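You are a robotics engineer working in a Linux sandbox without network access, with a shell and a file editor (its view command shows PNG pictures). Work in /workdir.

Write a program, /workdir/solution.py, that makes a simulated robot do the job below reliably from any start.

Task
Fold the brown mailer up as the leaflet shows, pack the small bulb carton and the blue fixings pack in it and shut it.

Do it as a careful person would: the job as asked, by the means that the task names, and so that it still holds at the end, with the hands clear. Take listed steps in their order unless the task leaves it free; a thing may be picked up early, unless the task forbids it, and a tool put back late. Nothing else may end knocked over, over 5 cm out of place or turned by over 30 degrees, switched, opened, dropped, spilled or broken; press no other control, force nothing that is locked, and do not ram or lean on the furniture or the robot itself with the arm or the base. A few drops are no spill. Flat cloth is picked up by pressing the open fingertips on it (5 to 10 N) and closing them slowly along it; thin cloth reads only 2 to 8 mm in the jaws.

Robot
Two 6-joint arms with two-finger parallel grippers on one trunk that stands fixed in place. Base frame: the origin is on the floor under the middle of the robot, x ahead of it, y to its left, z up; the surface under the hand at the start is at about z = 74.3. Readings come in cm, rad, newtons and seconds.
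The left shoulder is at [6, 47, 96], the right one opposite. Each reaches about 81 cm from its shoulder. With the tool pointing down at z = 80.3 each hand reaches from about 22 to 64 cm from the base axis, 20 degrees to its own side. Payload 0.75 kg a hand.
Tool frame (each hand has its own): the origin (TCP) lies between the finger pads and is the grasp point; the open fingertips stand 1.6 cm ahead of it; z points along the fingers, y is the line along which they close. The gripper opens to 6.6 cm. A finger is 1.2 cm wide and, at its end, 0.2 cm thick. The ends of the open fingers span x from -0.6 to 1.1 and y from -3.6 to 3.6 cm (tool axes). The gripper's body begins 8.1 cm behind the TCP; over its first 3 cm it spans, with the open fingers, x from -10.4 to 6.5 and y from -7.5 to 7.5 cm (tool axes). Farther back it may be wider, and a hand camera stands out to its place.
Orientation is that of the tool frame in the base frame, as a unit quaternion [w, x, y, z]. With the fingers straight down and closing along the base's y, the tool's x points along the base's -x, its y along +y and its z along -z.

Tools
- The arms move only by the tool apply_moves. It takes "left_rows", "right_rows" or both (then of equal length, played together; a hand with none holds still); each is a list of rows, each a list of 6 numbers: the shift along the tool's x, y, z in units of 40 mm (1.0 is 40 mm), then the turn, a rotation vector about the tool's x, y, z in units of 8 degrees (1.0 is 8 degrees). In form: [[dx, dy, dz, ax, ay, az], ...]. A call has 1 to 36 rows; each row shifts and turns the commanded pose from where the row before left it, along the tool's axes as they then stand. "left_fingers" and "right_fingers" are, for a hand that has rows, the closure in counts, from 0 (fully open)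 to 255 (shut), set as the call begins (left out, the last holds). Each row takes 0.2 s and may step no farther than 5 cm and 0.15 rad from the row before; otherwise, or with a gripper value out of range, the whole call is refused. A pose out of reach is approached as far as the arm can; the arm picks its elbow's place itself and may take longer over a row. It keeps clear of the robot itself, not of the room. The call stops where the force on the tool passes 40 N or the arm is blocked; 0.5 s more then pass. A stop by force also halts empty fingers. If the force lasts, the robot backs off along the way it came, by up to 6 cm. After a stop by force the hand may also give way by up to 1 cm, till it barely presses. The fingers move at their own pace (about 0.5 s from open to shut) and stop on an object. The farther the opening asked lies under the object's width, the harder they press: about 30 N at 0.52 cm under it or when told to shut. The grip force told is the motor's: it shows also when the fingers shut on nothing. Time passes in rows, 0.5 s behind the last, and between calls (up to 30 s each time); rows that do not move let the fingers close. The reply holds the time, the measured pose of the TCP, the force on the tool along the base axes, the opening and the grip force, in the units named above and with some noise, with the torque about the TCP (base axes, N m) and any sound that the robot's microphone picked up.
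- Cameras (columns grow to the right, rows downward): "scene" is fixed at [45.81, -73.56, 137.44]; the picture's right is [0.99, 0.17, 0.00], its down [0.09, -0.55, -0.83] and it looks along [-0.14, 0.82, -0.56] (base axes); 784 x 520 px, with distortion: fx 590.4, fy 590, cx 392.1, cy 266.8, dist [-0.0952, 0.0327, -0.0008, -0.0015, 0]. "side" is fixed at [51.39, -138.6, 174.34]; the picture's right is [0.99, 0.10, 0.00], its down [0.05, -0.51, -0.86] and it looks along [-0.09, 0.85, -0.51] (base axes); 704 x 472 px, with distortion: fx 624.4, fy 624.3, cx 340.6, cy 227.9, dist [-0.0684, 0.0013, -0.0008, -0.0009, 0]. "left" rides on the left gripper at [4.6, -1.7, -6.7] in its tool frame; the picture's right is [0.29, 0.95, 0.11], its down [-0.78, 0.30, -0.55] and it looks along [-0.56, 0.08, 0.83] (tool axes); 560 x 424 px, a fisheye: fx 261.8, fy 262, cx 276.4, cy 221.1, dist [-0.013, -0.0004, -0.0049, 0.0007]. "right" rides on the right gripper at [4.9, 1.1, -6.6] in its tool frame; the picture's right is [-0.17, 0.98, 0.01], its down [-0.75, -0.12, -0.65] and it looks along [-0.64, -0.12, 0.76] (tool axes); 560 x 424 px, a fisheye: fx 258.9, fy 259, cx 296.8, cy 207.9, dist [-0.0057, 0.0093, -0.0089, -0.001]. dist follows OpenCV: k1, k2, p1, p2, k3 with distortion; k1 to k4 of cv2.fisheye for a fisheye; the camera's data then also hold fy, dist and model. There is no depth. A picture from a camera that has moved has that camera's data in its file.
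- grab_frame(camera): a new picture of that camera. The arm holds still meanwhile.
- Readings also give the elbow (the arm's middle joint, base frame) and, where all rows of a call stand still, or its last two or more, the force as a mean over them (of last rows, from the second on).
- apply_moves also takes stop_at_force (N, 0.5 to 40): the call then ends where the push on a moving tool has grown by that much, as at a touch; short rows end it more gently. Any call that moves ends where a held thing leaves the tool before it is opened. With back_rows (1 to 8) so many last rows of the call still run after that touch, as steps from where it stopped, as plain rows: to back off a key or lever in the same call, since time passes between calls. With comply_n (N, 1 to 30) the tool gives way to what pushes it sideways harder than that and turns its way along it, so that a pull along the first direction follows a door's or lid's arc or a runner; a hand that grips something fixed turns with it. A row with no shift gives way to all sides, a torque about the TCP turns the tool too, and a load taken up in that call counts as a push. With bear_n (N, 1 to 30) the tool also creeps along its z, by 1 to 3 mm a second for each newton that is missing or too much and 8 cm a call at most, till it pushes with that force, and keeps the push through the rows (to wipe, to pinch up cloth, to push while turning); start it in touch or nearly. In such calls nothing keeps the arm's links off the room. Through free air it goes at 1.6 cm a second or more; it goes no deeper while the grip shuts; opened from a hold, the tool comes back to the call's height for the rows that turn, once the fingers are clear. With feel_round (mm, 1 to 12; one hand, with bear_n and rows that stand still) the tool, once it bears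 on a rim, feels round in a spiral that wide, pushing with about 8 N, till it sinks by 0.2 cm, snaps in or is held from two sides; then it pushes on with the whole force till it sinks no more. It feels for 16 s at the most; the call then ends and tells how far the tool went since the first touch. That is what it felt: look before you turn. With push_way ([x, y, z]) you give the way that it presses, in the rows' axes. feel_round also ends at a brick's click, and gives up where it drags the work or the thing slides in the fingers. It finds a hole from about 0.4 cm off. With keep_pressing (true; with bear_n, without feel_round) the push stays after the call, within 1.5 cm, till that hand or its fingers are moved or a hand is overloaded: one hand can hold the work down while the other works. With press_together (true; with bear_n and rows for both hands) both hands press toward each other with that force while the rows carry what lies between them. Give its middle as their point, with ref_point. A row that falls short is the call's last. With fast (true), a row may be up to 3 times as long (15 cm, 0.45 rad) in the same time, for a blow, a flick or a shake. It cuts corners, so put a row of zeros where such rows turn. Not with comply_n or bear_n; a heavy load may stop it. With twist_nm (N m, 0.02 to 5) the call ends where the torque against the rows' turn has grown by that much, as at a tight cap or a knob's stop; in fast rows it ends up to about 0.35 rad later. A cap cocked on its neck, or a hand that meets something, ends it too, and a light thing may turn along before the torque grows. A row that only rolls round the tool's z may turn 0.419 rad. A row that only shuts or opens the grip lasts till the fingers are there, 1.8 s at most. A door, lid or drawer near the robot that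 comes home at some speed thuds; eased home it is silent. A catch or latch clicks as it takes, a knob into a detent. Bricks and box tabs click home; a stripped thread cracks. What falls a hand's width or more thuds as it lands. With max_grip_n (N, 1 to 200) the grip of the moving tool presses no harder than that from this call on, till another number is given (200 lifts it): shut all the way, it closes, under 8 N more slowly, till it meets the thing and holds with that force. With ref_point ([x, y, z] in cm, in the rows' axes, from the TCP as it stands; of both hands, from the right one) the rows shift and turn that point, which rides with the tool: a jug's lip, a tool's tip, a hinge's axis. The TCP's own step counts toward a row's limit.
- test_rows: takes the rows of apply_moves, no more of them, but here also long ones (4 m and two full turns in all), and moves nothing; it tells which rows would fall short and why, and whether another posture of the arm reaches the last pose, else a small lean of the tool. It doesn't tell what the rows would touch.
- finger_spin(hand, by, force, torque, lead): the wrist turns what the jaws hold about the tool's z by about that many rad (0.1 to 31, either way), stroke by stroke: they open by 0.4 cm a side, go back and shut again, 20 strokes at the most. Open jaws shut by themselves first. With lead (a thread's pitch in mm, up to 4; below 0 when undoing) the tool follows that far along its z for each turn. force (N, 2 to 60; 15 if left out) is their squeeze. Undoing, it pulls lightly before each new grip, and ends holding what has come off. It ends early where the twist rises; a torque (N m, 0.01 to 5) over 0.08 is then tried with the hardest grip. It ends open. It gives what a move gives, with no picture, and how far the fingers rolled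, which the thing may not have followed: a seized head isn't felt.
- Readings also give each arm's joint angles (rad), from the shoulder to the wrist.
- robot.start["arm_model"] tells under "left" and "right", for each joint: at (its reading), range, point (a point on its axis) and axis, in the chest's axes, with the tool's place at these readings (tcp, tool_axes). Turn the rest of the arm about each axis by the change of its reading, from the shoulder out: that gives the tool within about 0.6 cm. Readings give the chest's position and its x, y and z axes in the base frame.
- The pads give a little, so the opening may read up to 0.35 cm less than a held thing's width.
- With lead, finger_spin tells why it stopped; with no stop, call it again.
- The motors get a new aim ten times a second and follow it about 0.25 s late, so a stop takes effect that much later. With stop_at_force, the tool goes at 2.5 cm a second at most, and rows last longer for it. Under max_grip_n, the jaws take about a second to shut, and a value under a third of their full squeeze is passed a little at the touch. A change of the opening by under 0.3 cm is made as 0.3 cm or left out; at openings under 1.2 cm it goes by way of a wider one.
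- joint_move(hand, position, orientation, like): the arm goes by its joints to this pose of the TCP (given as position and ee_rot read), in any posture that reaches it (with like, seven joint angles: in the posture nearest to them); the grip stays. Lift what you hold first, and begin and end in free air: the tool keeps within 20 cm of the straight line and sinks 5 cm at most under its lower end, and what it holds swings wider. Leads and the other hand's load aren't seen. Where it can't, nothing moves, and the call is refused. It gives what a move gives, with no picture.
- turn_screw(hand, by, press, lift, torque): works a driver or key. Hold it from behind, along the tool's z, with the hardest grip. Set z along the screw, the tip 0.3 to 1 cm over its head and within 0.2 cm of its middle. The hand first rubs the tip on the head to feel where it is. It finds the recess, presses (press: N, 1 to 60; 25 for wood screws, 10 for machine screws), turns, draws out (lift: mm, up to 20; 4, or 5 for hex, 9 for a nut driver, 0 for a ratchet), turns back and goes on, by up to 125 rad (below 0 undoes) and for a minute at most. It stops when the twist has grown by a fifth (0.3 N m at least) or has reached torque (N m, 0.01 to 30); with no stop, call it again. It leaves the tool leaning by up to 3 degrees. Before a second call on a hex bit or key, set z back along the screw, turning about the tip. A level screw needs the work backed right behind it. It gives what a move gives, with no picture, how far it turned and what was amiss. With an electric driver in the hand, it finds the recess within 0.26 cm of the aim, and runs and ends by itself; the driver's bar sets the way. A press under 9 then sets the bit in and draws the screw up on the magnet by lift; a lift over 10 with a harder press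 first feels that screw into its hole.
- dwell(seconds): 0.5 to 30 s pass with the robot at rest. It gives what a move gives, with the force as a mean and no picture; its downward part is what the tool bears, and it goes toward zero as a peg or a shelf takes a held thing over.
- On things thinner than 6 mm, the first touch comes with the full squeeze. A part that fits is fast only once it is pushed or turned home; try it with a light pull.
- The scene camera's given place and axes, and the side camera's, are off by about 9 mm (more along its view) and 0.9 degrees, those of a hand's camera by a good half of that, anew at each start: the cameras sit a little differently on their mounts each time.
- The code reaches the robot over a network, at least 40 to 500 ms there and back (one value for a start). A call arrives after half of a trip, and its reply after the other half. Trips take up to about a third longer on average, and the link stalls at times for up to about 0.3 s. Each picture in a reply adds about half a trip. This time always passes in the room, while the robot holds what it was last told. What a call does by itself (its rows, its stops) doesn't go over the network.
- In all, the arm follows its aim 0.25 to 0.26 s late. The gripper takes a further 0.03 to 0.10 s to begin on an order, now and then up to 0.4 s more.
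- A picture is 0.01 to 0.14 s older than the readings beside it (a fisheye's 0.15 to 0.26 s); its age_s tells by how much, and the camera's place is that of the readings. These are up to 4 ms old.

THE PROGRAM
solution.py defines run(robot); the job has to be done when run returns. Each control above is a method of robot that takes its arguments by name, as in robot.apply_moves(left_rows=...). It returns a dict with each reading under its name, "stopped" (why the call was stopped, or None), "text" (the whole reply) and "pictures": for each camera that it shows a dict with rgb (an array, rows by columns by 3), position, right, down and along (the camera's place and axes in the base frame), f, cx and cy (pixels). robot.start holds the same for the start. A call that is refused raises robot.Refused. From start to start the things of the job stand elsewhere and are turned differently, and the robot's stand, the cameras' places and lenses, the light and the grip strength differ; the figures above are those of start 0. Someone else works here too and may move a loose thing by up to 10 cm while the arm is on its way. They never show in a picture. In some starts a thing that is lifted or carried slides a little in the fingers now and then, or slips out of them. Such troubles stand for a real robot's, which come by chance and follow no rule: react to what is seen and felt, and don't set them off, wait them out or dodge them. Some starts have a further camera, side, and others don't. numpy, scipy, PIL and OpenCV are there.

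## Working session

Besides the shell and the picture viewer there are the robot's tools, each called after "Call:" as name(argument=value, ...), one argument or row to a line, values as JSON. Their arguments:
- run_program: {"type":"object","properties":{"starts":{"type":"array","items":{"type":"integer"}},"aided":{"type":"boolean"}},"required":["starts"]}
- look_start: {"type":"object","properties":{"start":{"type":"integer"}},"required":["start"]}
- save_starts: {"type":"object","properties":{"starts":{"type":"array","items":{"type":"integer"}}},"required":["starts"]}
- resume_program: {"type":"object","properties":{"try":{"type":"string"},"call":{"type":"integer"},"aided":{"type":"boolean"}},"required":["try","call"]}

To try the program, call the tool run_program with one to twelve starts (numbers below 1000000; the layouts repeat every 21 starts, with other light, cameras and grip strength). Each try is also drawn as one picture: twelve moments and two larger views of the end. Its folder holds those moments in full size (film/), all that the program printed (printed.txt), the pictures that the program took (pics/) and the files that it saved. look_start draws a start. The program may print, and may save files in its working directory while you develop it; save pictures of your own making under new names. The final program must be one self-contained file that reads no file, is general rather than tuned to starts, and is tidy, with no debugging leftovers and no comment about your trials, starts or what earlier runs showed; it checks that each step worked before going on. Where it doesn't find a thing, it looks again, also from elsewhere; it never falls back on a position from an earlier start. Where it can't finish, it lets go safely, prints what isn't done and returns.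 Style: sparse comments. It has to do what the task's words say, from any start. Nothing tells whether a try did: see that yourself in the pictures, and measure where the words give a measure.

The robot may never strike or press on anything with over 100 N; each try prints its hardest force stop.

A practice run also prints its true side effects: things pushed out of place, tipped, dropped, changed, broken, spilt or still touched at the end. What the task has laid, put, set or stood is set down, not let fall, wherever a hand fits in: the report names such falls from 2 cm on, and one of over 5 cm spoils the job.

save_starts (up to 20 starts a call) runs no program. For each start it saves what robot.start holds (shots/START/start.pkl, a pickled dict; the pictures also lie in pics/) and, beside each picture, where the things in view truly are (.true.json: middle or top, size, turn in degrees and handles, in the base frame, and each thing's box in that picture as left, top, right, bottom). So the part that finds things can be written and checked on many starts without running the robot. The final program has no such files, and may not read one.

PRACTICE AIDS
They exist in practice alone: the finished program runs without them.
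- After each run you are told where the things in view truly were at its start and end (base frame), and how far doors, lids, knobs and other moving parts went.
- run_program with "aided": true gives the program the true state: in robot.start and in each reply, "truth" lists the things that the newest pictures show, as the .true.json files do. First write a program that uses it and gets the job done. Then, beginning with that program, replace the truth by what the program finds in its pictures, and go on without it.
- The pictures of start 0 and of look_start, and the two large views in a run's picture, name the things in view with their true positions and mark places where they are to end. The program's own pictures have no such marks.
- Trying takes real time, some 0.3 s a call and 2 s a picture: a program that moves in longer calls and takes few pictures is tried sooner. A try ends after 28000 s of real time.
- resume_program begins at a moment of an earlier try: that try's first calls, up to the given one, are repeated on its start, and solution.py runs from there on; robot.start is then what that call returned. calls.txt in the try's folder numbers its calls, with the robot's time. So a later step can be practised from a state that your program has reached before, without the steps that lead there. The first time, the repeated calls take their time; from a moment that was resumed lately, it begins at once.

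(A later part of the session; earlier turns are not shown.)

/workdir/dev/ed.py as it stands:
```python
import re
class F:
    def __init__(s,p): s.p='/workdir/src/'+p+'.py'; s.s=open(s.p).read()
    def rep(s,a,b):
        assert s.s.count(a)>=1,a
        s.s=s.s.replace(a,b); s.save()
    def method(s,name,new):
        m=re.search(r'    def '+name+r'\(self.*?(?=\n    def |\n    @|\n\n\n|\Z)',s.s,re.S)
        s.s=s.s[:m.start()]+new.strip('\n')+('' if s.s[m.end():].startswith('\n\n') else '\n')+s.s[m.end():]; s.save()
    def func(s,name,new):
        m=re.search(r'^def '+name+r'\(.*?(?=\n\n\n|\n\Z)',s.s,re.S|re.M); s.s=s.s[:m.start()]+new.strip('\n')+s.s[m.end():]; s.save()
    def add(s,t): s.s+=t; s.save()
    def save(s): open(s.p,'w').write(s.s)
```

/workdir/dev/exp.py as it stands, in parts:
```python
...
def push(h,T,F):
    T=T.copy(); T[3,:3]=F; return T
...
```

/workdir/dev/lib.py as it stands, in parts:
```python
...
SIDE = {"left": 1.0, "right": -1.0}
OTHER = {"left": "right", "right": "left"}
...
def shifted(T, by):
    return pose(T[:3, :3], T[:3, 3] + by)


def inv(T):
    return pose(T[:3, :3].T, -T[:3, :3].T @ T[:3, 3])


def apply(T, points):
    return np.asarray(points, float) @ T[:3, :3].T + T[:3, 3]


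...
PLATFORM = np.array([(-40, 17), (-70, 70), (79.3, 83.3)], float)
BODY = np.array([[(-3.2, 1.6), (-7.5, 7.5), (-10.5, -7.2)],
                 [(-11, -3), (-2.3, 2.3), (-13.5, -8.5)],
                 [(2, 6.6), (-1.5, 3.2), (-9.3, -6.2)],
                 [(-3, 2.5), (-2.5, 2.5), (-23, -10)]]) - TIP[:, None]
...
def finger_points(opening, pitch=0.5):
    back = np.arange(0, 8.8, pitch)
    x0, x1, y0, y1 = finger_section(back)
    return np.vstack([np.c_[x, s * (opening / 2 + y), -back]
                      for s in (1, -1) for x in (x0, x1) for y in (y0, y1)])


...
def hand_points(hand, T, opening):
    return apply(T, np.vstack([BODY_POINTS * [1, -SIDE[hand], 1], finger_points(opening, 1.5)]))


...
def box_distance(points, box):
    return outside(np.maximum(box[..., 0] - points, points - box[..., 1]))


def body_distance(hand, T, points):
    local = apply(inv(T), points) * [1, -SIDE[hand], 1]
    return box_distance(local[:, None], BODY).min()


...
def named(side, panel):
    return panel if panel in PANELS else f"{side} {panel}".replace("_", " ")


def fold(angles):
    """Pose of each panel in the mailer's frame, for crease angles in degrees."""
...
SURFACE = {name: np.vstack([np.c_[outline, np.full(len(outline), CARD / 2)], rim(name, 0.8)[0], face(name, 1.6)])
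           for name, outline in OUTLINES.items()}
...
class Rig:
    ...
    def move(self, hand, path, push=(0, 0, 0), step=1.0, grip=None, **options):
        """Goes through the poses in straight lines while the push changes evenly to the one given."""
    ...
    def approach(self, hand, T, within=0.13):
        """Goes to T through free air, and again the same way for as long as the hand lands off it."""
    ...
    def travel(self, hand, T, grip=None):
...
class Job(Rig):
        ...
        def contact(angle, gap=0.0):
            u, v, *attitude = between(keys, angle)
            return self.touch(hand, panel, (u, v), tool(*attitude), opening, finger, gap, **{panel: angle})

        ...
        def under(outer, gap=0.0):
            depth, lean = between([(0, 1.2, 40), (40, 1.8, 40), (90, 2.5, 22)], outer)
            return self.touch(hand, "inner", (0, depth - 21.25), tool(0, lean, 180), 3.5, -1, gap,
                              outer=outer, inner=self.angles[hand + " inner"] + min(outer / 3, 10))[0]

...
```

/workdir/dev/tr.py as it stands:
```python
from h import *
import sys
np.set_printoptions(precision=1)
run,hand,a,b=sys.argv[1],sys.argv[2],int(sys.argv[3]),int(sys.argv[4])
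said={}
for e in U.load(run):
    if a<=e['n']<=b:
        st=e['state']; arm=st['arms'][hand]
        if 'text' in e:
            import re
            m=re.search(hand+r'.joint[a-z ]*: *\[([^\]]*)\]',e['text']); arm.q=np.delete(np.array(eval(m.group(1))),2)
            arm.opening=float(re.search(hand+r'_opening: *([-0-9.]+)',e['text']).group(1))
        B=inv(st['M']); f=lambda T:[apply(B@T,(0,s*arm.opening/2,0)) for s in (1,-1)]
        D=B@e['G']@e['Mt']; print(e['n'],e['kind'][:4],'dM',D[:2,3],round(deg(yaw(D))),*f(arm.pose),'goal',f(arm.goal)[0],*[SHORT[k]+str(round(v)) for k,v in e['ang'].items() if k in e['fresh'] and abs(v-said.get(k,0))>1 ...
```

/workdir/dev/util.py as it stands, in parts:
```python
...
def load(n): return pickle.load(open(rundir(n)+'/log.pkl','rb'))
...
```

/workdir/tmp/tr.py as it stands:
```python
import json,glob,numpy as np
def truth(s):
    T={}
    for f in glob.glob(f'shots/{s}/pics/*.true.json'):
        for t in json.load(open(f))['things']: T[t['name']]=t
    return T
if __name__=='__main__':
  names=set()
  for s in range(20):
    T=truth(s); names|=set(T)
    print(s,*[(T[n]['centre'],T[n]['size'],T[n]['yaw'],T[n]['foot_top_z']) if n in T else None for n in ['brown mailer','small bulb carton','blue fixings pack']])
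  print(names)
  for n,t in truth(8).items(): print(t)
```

```bash
cd /workdir/dev && python3 tr.py 64.22 right 283 320; cat > t_entry.py <<'E'
from h import *
import re
np.set_printoptions(precision=2)
for run in sys.argv[1].split(','):
    L=U.load(run); out=[]; prev=None
    for e in L:
        if prev and prev['where'][-1]=='approach' and e['where'][-1]!='approach' and e['where'][-1] in('bend','raise_side'):
            st=e['state']
            hand=max(SIDE,key=lambda h:np.linalg.norm(st['arms'][h].goal-prev['state']['arms'][h].goal)); arm=st['arms'][hand]
            arm.q=np.delete(np.array(eval(re.search(hand+r'.joint[a-z ]*: *\[([^\]]*)\]',e['text']).group(1))),2)
            B=inv(st['M']); z=lambda T:min(apply(B@T,(0,s*arm.opening/2,0))[2] for s in (1,-1))
            if z(arm.goal)<1.6: out.append(f"{e['where'][-2][:9]} {z(arm.goal):.2f}>{z(arm.pose):.2f}")
        prev=e
    print(run,*out)
E
python3 t_entry.py 60.15,60.16,60.17,60.19,63.18,63.21,63.27,63.28,64.22,64.26,64.30,64.31
```

```text
283 appl dM [ 0.1 -0. ] 0 [ -1.1 -21.   17.9] [  5.5 -20.9  17.9] goal [ -1.2 -21.   18. ] F11 B81 lbe-5 li12 rbe-14 ri11
284 appl dM [ 0.1 -0. ] 0 [ -0.  -21.   17.9] [  4.5 -20.9  17.9] goal [ -0.2 -21.   18. ]
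285 appl dM [ 0.1 -0. ] 0 [-11.7   5.6   2.3] [-8.2  5.6  5. ] goal [-12.    5.7   2.5]
286 appl dM [ 0.1 -0. ] 0 [-11.7   5.5   0.1] [-8.2  5.5  2.9] goal [-12.    5.7   0.5]
287 appl dM [ 0.1 -0. ] 0 [-12.    5.6   0.4] [-8.4  5.6  3.2] goal [-12.    5.7   0.5]
288 appl dM [ 0.1 -0. ] 0 [-11.1   6.4   0.7] [-7.6  6.4  3.5] goal [-10.1   5.7   0.5]
289 appl dM [ 0.1 -0. ] 0 [-0.7  5.1  2. ] [2.7 5.  4.9] goal [-1.3  5.7  2.7] F13
290 appl dM [ 0.1 -0. ] 0 [-0.8  5.3  2.1] [2.6 5.2 5. ] goal [-1.3  5.7  2.7]
291 appl dM [ 0.1 -0. ] 0 [-1.4  5.5  1.9] [2.1 5.5 4.8] goal [-1.3  5.7  2.7]
292 appl dM [ 0.1 -0. ] 0 [-1.5  5.6  2.3] [2.  5.7 5.2] goal [-1.3  5.7  2.7]
293 dwel dM [ 0.1 -0. ] 0 [-1.5  5.6  2.3] [2.  5.7 5.2] goal [-1.3  5.7  2.7]
294 appl dM [ 0.1 -0. ] 0 [-7.9  6.   5. ] [-4.4  6.   7.9] goal [-7.4  5.7  4.7]
295 appl dM [ 0.1 -0. ] 0 [-8.4  5.7  4.3] [-3.3  5.8  8.5] goal [-8.2  5.7  4. ]
296 appl dM [ 0.1 -0. ] 0 [-7.9 -4.  20.7] [-3.5 -8.9 19.9] goal [-7.9 -4.1 20.9]
297 pic dM [ 0.1 -0. ] 0 [-7.9 -4.  20.7] [-3.5 -8.9 19.9] goal [-7.9 -4.1 20.9]
298 appl dM [ 0.1 -0.1] 0 [ -1.1 -21.1  17.8] [  5.5 -21.   17.8] goal [ -1.2 -21.   18. ]
299 pic dM [ 0.1 -0.1] 0 [ -1.1 -21.1  17.8] [  5.5 -21.   17.8] goal [ -1.2 -21.   18. ]
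300 appl dM [0.2 0. ] 0 [ -0.1 -20.9  17.8] [  4.4 -20.8  17.8] goal [ -0.3 -20.9  18. ]
301 appl dM [0.1 0. ] 0 [-11.9   5.8   2.5] [-8.3  5.8  5.2] goal [-12.    5.7   2.6]
302 appl dM [0.1 0. ] 0 [-11.9   5.6   0.3] [-8.4  5.7  3. ] goal [-12.    5.7   0.6]
303 appl dM [0.1 0. ] 0 [-11.9   5.7   0.8] [-8.4  5.7  3.5] goal [-12.    5.7   0.6]
304 appl dM [0.2 0. ] 0 [-11.1   6.2   0.8] [-7.5  6.2  3.5] goal [-10.1   5.7   0.6]
305 appl dM [0.2 0. ] 0 [-0.6  5.   2.1] [2.8 4.9 5. ] goal [-1.3  5.7  2.7]
306 appl dM [0.2 0. ] 0 [-1.1  5.5  2.4] [2.4 5.5 5.3] goal [-1.3  5.7  2.7]
307 appl dM [0.2 0. ] 0 [-1.   5.7  2.4] [2.4 5.7 5.3] goal [-1.3  5.7  2.7]
308 dwel dM [0.2 0. ] 0 [-1.   5.7  2.4] [2.4 5.7 5.3] goal [-1.3  5.7  2.7]
309 appl dM [0.2 0. ] 0 [-7.7  6.   4.7] [-4.2  6.   7.5] goal [-7.4  5.7  4.7]
310 appl dM [0.2 0. ] 0 [-8.5  5.9  4.2] [-3.3  5.9  8.3] goal [-8.2  5.7  4. ]
311 appl dM [0.1 0. ] 0 [-7.8 -3.9 20.7] [-3.5 -8.9 19.9] goal [-7.9 -4.1 20.9]
312 pic dM [0.1 0. ] 0 [-7.8 -3.9 20.7] [-3.5 -8.9 19.9] goal [-7.9 -4.1 20.9]
313 appl dM [0.2 0. ] 0 [ -1.2 -21.   17.8] [  5.4 -20.9  17.8] goal [ -1.3 -21.   18. ]
314 pic dM [0.2 0. ] 0 [ -1.2 -21.   17.8] [  5.4 -20.9  17.8] goal [ -1.3 -21.   18. ]
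315 appl dM [0.1 0. ] 0 [ -0.2 -21.   17.8] [  4.3 -20.9  17.8] goal [ -0.3 -21.   18. ]
316 appl dM [0.1 0. ] 0 [-11.9   5.9   2.5] [-8.3  5.8  5.2] goal [-12.    5.7   2.6]
317 appl dM [0.1 0. ] 0 [-12.    5.7   0.3] [-8.5  5.7  3.1] goal [-12.    5.7   0.6]
318 appl dM [0.1 0. ] 0 [-10.8   6.3   0.4] [-7.3  6.3  3.2] goal [-10.1   5.7   0.5]
319 appl dM [ 0.4 -0.1] 1 [-1.5  5.7  2.8] [1.9 5.8 5.6] goal [-1.3  5.7  2.7] F141 lfe-7 rfe-6
320 dwel dM [ 0.4 -0.1] 1 [-1.4  5.8  2.6] [2.1 5.9 5.5] goal [-1.3  5.7  2.7] F145 lfe-20 rfe-20
60.15 lift_back 0.33>0.44 raise_fro 0.40>0.54 fold_ears 0.70>0.35 fold_ears 1.02>0.72 fold_ears 0.62>0.94 fold_ears 1.09>1.41 fold_side 0.46>0.49 fold_side 0.56>0.68
60.16 lift_back 0.36>0.48 raise_fro 0.30>0.46 fold_ears 0.66>0.54 fold_ears 0.99>1.03 fold_ears 0.51>0.22 fold_ears 1.09>1.02 fold_side 0.25>0.26 fold_side 0.53>0.47
60.17 lift_back 0.41>0.35 raise_fro 0.38>0.30 fold_ears 0.70>0.40 fold_ears 1.05>0.72 fold_ears 0.45>0.49 fold_ears 1.08>1.09 fold_side 0.26>0.32 fold_side 0.25>0.36
60.19 lift_back 0.26>0.16 raise_fro 0.26>0.13 fold_ears 0.72>0.82 fold_ears 0.84>1.01 fold_ears 0.52>0.36 fold_ears 1.08>0.93 fold_side 0.28>0.32 fold_side 0.25>0.36
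63.18 lift_back 0.25>0.23 raise_fro 0.25>0.33 fold_ears 0.71>0.46 fold_ears 0.98>0.76 fold_ears 0.64>0.59 fold_ears 1.09>1.15 fold_side 0.25>0.35 fold_side 0.26>0.28
63.21 lift_back 0.28>0.04 raise_fro 0.45>0.65 fold_ears 0.70>0.67 fold_ears 1.03>0.94 fold_ears 0.53>0.28 fold_ears 1.10>0.94 fold_side 0.50>0.40 fold_side 0.38>0.43
63.27 lift_back 0.28>0.32 raise_fro 0.38>0.45 fold_ears 0.70>0.34 fold_ears 1.00>0.92 fold_ears 0.63>0.44 fold_ears 1.09>0.90 fold_side 0.26>0.20 fold_side 0.25>0.41
63.28 lift_back 0.37>0.37 raise_fro 0.36>0.34 fold_ears 0.70>0.64 fold_ears 0.95>0.89 fold_ears 0.55>0.65 fold_ears 1.08>1.13 fold_side 0.25>0.22 fold_side 0.61>0.62
64.22 lift_back 0.30>0.36 raise_fro 0.46>0.70 raise_fro 0.61>0.76 raise_fro 0.55>0.43 fold_ears 0.66>0.48 fold_ears 1.03>0.95 fold_ears 0.63>0.99 fold_ears 1.07>1.24 fold_side 0.26>0.33 fold_side 0.55>0.57
64.26 lift_back 0.30>0.42 raise_fro 0.43>0.35 fold_ears 0.72>0.57 fold_ears 1.00>0.78 fold_ears 0.55>0.69 fold_ears 1.09>0.93 fold_side 0.26>0.16 fold_side 0.73>0.59
64.30 lift_back 0.37>0.26 raise_fro 0.36>0.25 fold_ears 0.70>0.62 fold_ears 0.97>1.00 fold_ears 0.53>0.27 fold_ears 1.09>1.09 fold_side 0.35>0.37 fold_side 0.78>0.89
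64.31 lift_back 0.37>0.36 raise_fro 0.29>-0.09 fold_ears 0.72>0.36 fold_ears 1.02>0.56 fold_ears 0.67>0.39 fold_ears 1.10>0.95 fold_side 0.48>0.57 fold_side 0.35>0.28
```

```bash
cd /workdir/dev && python3 - <<'E'
from ed import F
f=F('50_job')
f.rep('''    def bend(self, hand, stroke, last=None):''','''    def slip_under(self, hand, before, under, opening):
        """Slides a fingertip along the table and under a raised edge."""
        sink = min(apply(under, finger_points(opening))[:, 2].min() - self.M[2, 3] - 0.05, 0.5) * Z
        self.travel(hand, shifted(before, 2 * Z), opening)
        self.approach(hand, shifted(before, -sink), 0.15)
        self.move(hand, shifted(under, -sink), step=0.5)

    def bend(self, hand, stroke, last=None):''')
f.rep('''        low = contact(first)[1][2] > 0.9
        ready = contact(first, 1.9 if low else 1.0)[0]
        self.travel(hand, shifted(ready, 2 * Z if low else -3 * ready[:3, 2]), opening)
        self.approach(hand, ready, 0.15 if low else 0.4)
        self.move(hand, contact(first)[0], step=0.5)
''','''        ready, way = contact(first, 1.0)
        if way[2] > 0.9:
            self.slip_under(hand, contact(first, 1.9)[0], contact(first)[0], opening)
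        else:
            self.travel(hand, shifted(ready, -3 * ready[:3, 2]), opening)
            self.approach(hand, ready, 0.4)
            self.move(hand, contact(first)[0], step=0.5)
''')
f.rep('''        self.travel(hand, shifted(under(first, 1.7), 2 * Z), 3.5)
        self.approach(hand, under(first, 1.7), 0.15)
        self.move(hand, under(first), step=0.5)
''','''        self.slip_under(hand, under(first, 1.7), under(first), 3.5)
''')
f.rep('''        crease = named(hand, panel)
        for _ in range(3):''','''        crease = named(hand, panel)
        for _ in range(4):''')
E
./build; S=31 ./o | cut -c1-1500; ls ../runs/064_start31; grep -n '^ *57[0-9]' ../runs/064_start31/calls.txt | cut -c1-200
cat > t_near.py <<'E'
from h import *
import re
for run in sys.argv[1].split(','):
    best={}
    for e in U.load(run):
        if 'text' not in e or e['n']<30: continue
        A=e['state']['arms']
        for h,a in A.items():
            a.q=np.delete(np.array(eval(re.search(h+r'.joint[a-z ]*: *\[([^\]]*)\]',e['text']).group(1))),2); a.opening=float(re.search(h+r'_opening: *([-0-9.]+)',e['text']).group(1))
        P={h:hand_points(h,a.pose,a.opening) for h,a in A.items()}
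        w=[x for x in e['where'] if x not in('travel','approach','wait','insist','press')][-1]
        for k,v in (('hands',min(body_distance(h,A[h].pose,P[OTHER[h]]) for h in A)),('plat',min(box_distance(p,PLATFORM).min() for p in P.values()))):
            if v<best.get((w,k),(float(sys.argv[2]),))[0]: best[w,k]=(v,e['n'])
    print(run,*[f'{w}.{k} {v:.1f}@{n}' for (w,k),(v,n) in best.items()])
E
python3 t_near.py 60.15,60.16,60.17,60.19,63.18,63.21,63.27,63.28,64.22,64.26,64.30,64.31 2.2
```

```text
== runs/064_start31
cal True [0.1 0. 0.1]|36 rton42,-37|36 pack42,23|38 pack42,23|48 pack43,39|55 make_room|76 place|96 pry li13|114 pry ri10|132 pry lbe15|162 lift_back B44|183 bend B90|207 place|226 pry F12|243 bend F87|266 place|284 bend rbe89|299 bend rfe93|312 fold_sides|327 bend lbe95/91|341 bend lfe97|356 bend B89|369 raise_side lo40|! 385 [lock_side] click, click|394 lock_side lo89 lt70/80|407 fold_sides|420 raise_side ro41|! 432 [lock_side] left|! 437 [lock_side] click, click|446 lock_side ro89 rt70/80|458 fold_sides|460 rton42,-37|476 rton37,-4 err [-0.6 0.1 -0.5]|483 pack li100/95|486 pack43,39|505 pack37,4|512 pack|531 fold_tuck T56|561 fold_wing lt77/84 rw91|! 574 [swing_wing] the right wrist leant on something, up to 6 N|588 fold_wing lw94|621 shut_lid L85/88|633 press_lid L85/92|The mailer is folded, packed and shut.
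calls.txt
film
film.png
log.pkl
marks.pkl
out.txt
pics
printed.txt
solution.py
570:570 1344.6 s apply_moves
571:571 1346.5 s apply_moves
572:572 1348.5 s apply_moves
573:573 1350.4 s apply_moves
574:574 1352.0 s apply_moves
575:575 1353.9 s apply_moves
576:576 1357.8 s dwell
577:577 1360.4 s apply_moves
578:578 1362.0 s apply_moves
579:579 1363.8 s apply_moves
60.15 bend.hands 1.7@300 unclamp.hands 1.6@449 park.hands 1.6@450 roll_over.hands 1.9@489 lock_side.hands 1.2@490 shut_lid.plat 1.7@663
60.16 bend.hands 1.9@285 unclamp.hands 1.4@437 park.hands 1.3@438 clamp_side.hands 2.0@445 roll_over.hands 1.8@480 lock_side.hands 1.2@481 shut_lid.plat 0.8@691
60.17 bend.hands 1.7@255 unclamp.hands 1.3@399 park.hands 1.3@400 clamp_side.hands 2.1@406 roll_over.hands 1.7@440 lock_side.hands 1.1@441 shut_lid.plat -0.1@649
60.19 bend.plat 2.0@272 bend.hands 1.9@276 unclamp.hands 1.3@447 park.hands 1.4@448 clamp_side.hands 2.2@454 roll_over.hands 1.7@486 lock_side.hands 1.1@487 shut_lid.plat 2.2@664
63.18 set_down.plat 1.9@47 bend.hands 1.7@261 unclamp.hands 2.0@409 park.hands 1.9@410 clamp_side.hands 2.1@416 roll_over.hands 1.6@451 lock_side.hands 1.1@452
63.21 bend.hands 1.9@240 unclamp.hands 1.3@386 park.hands 1.3@387 clamp_side.hands 2.0@393 roll_over.hands 1.5@426 lock_side.hands 0.9@427 steer.plat 1.4@598 tuck_in.plat 2.1@599
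63.27 bend.hands 1.9@245 unclamp.hands 1.0@390 park.hands 1.0@391 clamp_side.hands 2.0@397 roll_over.hands 1.5@431 lock_side.hands 1.0@432 steer.plat 1.8@610 tuck_in.plat 1.9@611
63.28 bend.hands 1.8@236 unclamp.hands 1.5@381 park.hands 1.4@382 roll_over.hands 1.7@421 lock_side.hands 1.0@422 steer.plat 1.7@642 tuck_in.plat 2.1@643
64.22 bend.hands 1.2@289 unclamp.hands 1.4@466 park.hands 1.4@467 clamp_side.hands 2.1@473 roll_over.hands 1.7@506 lock_side.hands 1.1@507 steer.plat 1.3@677 tuck_in.plat 1.6@678
64.26 bend.plat 2.2@246 bend.hands 1.8@249 unclamp.hands 1.5@392 park.hands 1.5@393 clamp_side.hands 2.0@399 roll_over.hands 1.8@431 lock_side.hands 1.1@432
64.30 put_aside.plat 1.7@44 set_down.plat 1.4@47 bend.hands 1.8@285 unclamp.hands 1.6@440 park.hands 1.6@441 clamp_side.hands 2.1@447 roll_over.hands 1.9@480 lock_side.hands 1.3@481 steer.plat 2.1@655 tuck_in.plat 2.2@656
64.31 bend.hands 1.7@237 roll_over.hands 2.0@429 unclamp.hands 1.4@389 park.hands 1.3@390 clamp_side.hands 1.8@396 lock_side.hands 1.2@430
```

```bash
cd /workdir/dev && python3 tr.py 64.31 left 566 580; python3 tr.py 64.31 right 566 578 | cut -c1-100; python3 - <<'E'
from h import *
import re
for run,ns in (('64.31',range(540,580)),('64.30',range(590,640)),('64.26',range(530,600))):
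  out=[]
  for e in U.load(run):
    if e['n'] in ns and 'text' in e and 'swing_wing' in e['where']:
        A=e['state']['arms']
        for h,a in A.items():
            a.q=np.delete(np.array(eval(re.search(h+r'.joint[a-z ]*: *\[([^\]]*)\]',e['text']).group(1))),2)
        h=[h for h in A if A[h].push[2]<-7][0]
        C=apply(e['G']@e['Mt']@fold(e['ang'])['tuck'],SURFACE['tuck'])
        d=box_distance((apply(inv(A[h].pose),C)*[1,-SIDE[h],1])[:,None],BODY); out.append(f"{e['n']}{h[0]}:{d.min():.1f}({d.min(0).argmin()})")
  print(run,*out)
E
```

```text
566 appl dM [0.4 0.2] 0 [ 5.3 21.5 17.8] [-1.2 21.5 17.8] goal [ 5.5 21.3 18. ] F91 B90 lbe90 lfe90 lo90 lt84 li95 rbe90 rfe90 ro90 rt80 ri99
567 appl dM [0.4 0.2] 0 [ 5.3 21.5 17.8] [-1.2 21.5 17.8] goal [ 5.5 21.3 18. ]
568 appl dM [0.4 0.2] 0 [ 4.1 21.5 17.8] [ 0.  21.5 17.8] goal [ 4.2 21.3 18. ]
569 appl dM [0.4 0.2] 0 [11.6 11.7 11.6] [ 8.1 13.9 11.6] goal [11.6 11.8 11.6]
570 appl dM [0.4 0.2] 0 [ 9.2 10.  10.7] [ 5.8 12.1 10.7] goal [ 9.1  9.8 10.8] lw3
571 appl dM [0.4 0.2] 0 [ 6.2  9.3 10.6] [ 2.7 11.5 10.6] goal [ 6.7  9.4 10.8] lw42
572 appl dM [0.4 0.2] 0 [ 5.4  8.3 10.5] [ 2.  10.4 10.5] goal [ 5.3  7.8 10.8] L3 lw60
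573 appl dM [0.4 0.2] 0 [ 5.5  6.1 10.8] [ 2.   8.2 10.8] goal [ 5.2  5.8 10.8] T55 lw94
574 appl dM [0.3 0.3] 1 [ 5.4  5.4 10.7] [ 2.9  6.6 10.6] goal [ 5.5  5.4 10.8] L1 lw131
575 appl dM [0.2 0.4] 1 [ 5.5  5.3 10.6] [ 4.2  5.5 10.6] goal [ 5.5  5.1 10.8] lw162
576 dwel dM [0.2 0.4] 1 [ 5.5  5.3 10.6] [ 4.2  5.5 10.6] goal [ 5.5  5.1 10.8]
577 appl dM [0.2 0.4] 1 [ 6.3 10.9 10.7] [ 2.8 12.4 10.7] goal [ 6.3 10.7 10.8] lw94
578 appl dM [0.4 0.5] 0 [ 6.2 10.9 10.7] [ 2.7 12.5 10.7] goal [ 6.3 10.7 10.8]
579 appl dM [0.4 0.5] 0 [ 6.2 10.9 10.7] [ 2.7 12.5 10.7] goal [ 6.3 10.7 10.8]
580 appl dM [0.4 0.5] 0 [ 6.2 10.9 10.7] [ 2.7 12.5 10.7] goal [ 6.3 10.7 10.8] rw93
566 appl dM [0.4 0.2] 0 [-5.1  0.1  2.8] [-4.9  0.1  2.7] goal [-5.5 -0.3  2.4] F91 B90 lbe90 lfe90 
567 appl dM [0.4 0.2] 0 [-5.2  0.1  2.6] [-5.   0.1  2.6] goal [-5.5 -0.3  2.4]
568 appl dM [0.4 0.2] 0 [-5.2  0.   2.6] [-5.   0.1  2.6] goal [-5.5 -0.3  2.4]
569 appl dM [0.4 0.2] 0 [-5.2  0.1  2.7] [-4.9  0.1  2.7] goal [-5.5 -0.3  2.4]
570 appl dM [0.4 0.2] 0 [-5.2  0.1  2.7] [-4.9  0.1  2.7] goal [-5.5 -0.3  2.4] lw3
571 appl dM [0.4 0.2] 0 [-5.2  0.1  2.7] [-4.9  0.1  2.7] goal [-5.5 -0.3  2.4] lw42
572 appl dM [0.4 0.2] 0 [-5.2  0.1  2.7] [-4.9  0.1  2.7] goal [-5.5 -0.3  2.4] L3 lw60
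573 appl dM [0.4 0.2] 0 [-5.2  0.1  2.6] [-5.   0.1  2.6] goal [-5.5 -0.3  2.4] T55 lw94
574 appl dM [0.3 0.3] 1 [-5.3  0.1  2.6] [-5.   0.1  2.6] goal [-5.5 -0.3  2.4] L1 lw131
575 appl dM [0.2 0.4] 1 [-5.3  0.2  2.6] [-5.1  0.2  2.6] goal [-5.5 -0.3  2.4] lw162
576 dwel dM [0.2 0.4] 1 [-5.3  0.2  2.6] [-5.1  0.2  2.6] goal [-5.5 -0.3  2.4]
577 appl dM [0.2 0.4] 1 [-5.3  0.2  2.6] [-5.1  0.2  2.6] goal [-5.5 -0.3  2.4] lw94
578 appl dM [0.4 0.5] 0 [-5.2  0.3  2.6] [-5.   0.4  2.6] goal [-5.5 -0.3  2.4]
64.31 541l:2.6(3) 542l:2.6(3) 543l:2.6(3) 544l:2.4(3) 545l:2.0(3) 546l:2.1(3) 547l:2.5(3) 548l:2.5(3) 549l:2.5(3) 550l:2.6(3) 568r:2.6(3) 569r:2.6(3) 570r:2.5(3) 571r:2.4(3) 572r:1.7(3) 573r:1.8(3) 574r:2.1(3) 575r:2.4(3) 576r:2.4(3) 577r:2.5(3)
64.30 590l:2.5(3) 591l:2.3(3) 592l:1.8(3) 593l:1.9(3) 594l:2.1(3) 595l:2.5(3) 596l:2.5(3) 597l:2.6(3) 615r:2.9(3) 616r:2.9(3) 617r:2.9(3) 618r:1.7(3) 619r:1.6(3) 620r:1.8(3) 621r:2.2(3) 622r:2.7(3) 623r:2.6(3) 624r:2.6(3) 625r:2.7(3)
64.26 539l:2.6(3) 540l:2.6(3) 541l:2.6(3) 542l:2.2(3) 543l:1.6(3) 544l:1.8(3) 545l:2.3(3) 546l:2.5(3) 547l:2.5(3) 548l:2.8(3) 566r:2.8(3) 567r:2.8(3) 568r:2.7(3) 569r:2.6(3) 570r:1.9(3) 571r:1.9(3) 572r:2.4(3) 573r:2.4(3) 574r:2.8(3) 575r:2.8(3) 576r:2.8(3) 577r:3.0(3)
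```

```bash
cd /workdir && grep -H 'leant' runs/05[5-9]*/out.txt runs/06*/out.txt | cut -c1-160; cd dev; python3 - <<'E'
from h import *
import re
for run,ns in (('64.31',range(569,578)),('64.30',range(617,625))):
  for e in U.load(run):
    if e['n'] in ns and 'text' in e and 'swing_wing' in e['where']:
        A=e['state']['arms']
        for h,a in A.items():
            a.q=np.delete(np.array(eval(re.search(h+r'.joint[a-z ]*: *\[([^\]]*)\]',e['text']).group(1))),2)
        P=hand_points('left',A['left'].pose,3); loc=apply(inv(A['right'].pose),P); d=box_distance(loc[:,None],BODY); k=d.min(1).argmin()
        print(e['n'],d.min(0).round(1),loc[k].round(1),re.search(r'right_contact_force: *(\[[^\]]*\])',e['text']).group(1),re.search(r'left_contact_force: *(\[[^\]]*\])',e['text']).group(1),'plat',box_distance(hand_points('right',A['right'].pose,0),PLATFORM).min().round(1))
E
```

```text
runs/064_start31/out.txt:! 574 ['swing_wing']  the right wrist leant on something, up to 6 N
569 [12.6 11.1 20.  15.9] [-15.1 -12.5  -7.9] [-5.9, -6.8, 12.5] [-9.3, 2.5, 2.8] plat 8.2
570 [ 9.8  8.7 17.2 13.3] [-13.2 -10.3  -7.2] [-4.7, -7.4, 12.5] [10.1, -3.6, -4.7] plat 8.2
571 [ 7.8  6.  15.1 11.3] [-12.5  -7.2  -6.9] [-5.3, -8.1, 13.4] [10.1, -1.5, -6.1] plat 8.2
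572 [ 6.5  5.1 13.8 10.1] [-12.9  -6.5  -7.7] [-4.4, -7.7, 13.2] [10.8, 0.1, -5.3] plat 8.2
573 [ 4.5  4.4 12.1  8.2] [-12.4  -6.5  -9.2] [-5.2, -6.9, 12.0] [-4.1, 5.8, 2.4] plat 8.2
574 [ 3.9  4.3 11.   7.3] [-6.7 -9.8 -8.5] [-4.8, -7.3, 13.3] [8.1, -1.5, -5.0] plat 8.1
575 [ 3.4  4.  10.5  7.2] [-6.8 -7.8 -8.1] [-5.3, -6.6, 13.8] [6.9, -1.8, -0.2] plat 8.1
576 [ 3.4  4.  10.5  7.2] [-6.8 -7.8 -8.1] [-5.0, -5.9, 12.0] [5.9, -1.8, 0.0] plat 8.1
577 [ 9.1  6.4 16.2 12.1] [-13.4  -7.5  -6.9] [-4.6, -5.6, 12.8] [-5.2, 2.1, 2.9] plat 8.1
617 [ 9.6  8.8 17.1 13.2] [-12.9 -10.4  -7. ] [-3.2, -4.9, 13.5] [9.9, -2.9, -6.3] plat 8.0
618 [ 7.6  6.3 15.1 11.3] [-12.2  -7.6  -6.9] [-3.0, -5.4, 12.3] [9.5, -2.4, -4.8] plat 8.0
619 [ 6.1  5.  13.4  9.7] [-12.6  -6.6  -7.8] [-3.0, -6.2, 13.7] [10.1, -0.6, -5.3] plat 8.0
620 [ 4.2  4.4 11.8  8. ] [-7.3 -9.3 -8.3] [-3.0, -5.7, 14.9] [-6.1, 6.8, 3.0] plat 8.0
621 [ 3.7  4.4 10.8  7.3] [-6.3 -9.9 -8.3] [-3.5, -6.6, 14.7] [7.5, -0.9, -4.6] plat 8.0
622 [ 3.1  4.2 10.4  7.2] [-6.5 -8.  -8. ] [2.3, 4.5, 2.9] [0.0, -0.8, -0.2] plat 7.9
623 [ 3.3  4.  10.4  7.2] [-6.7 -7.9 -8. ] [0.5, 0.0, 11.1] [-1.1, 0.2, 0.1] plat 8.0
624 [ 3.3  4.  10.4  7.2] [-6.7 -7.9 -8. ] [-0.7, -0.1, 11.1] [-0.3, 0.2, 0.5] plat 8.0
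```

```bash
cd /workdir && dev/full 8 2>&1 | tail -12
```

```text
   warn 162: {'ljoint': -0.01} ['raise_back', 'until', 'lift_back', 'move']
   warn 163: {'ltable': 0.88} ['raise_back', 'until', 'lift_back', 'move']
   warn 164: {'ltable': 0.8} ['raise_back', 'until', 'lift_back', 'move']
   warn 165: {'ltable': 0.8} ['raise_back', 'until', 'lift_back', 'move']
   warn 168: {'ltable': 0.8} ['views', 'park', 'travel', 'move']
   warn 180: {'ltable': 0.91} ['until', 'bend', 'approach', 'move']
   warn 181: {'ltable': 0.91} ['raise_back', 'until', 'bend', 'move']
   warn 182: {'ltable': 0.91} ['raise_walls', 'raise_back', 'until', 'bend']
   warn 701: {'ljoint': -0.02} ['shut_box', 'until', 'shut_lid', 'move']
   warn 702: {'ljoint': -0.01} ['views', 'park', 'travel', 'move']
The mailer is folded, packed and shut. Not all four tabs were heard to click.
calls 722 time 1314
```

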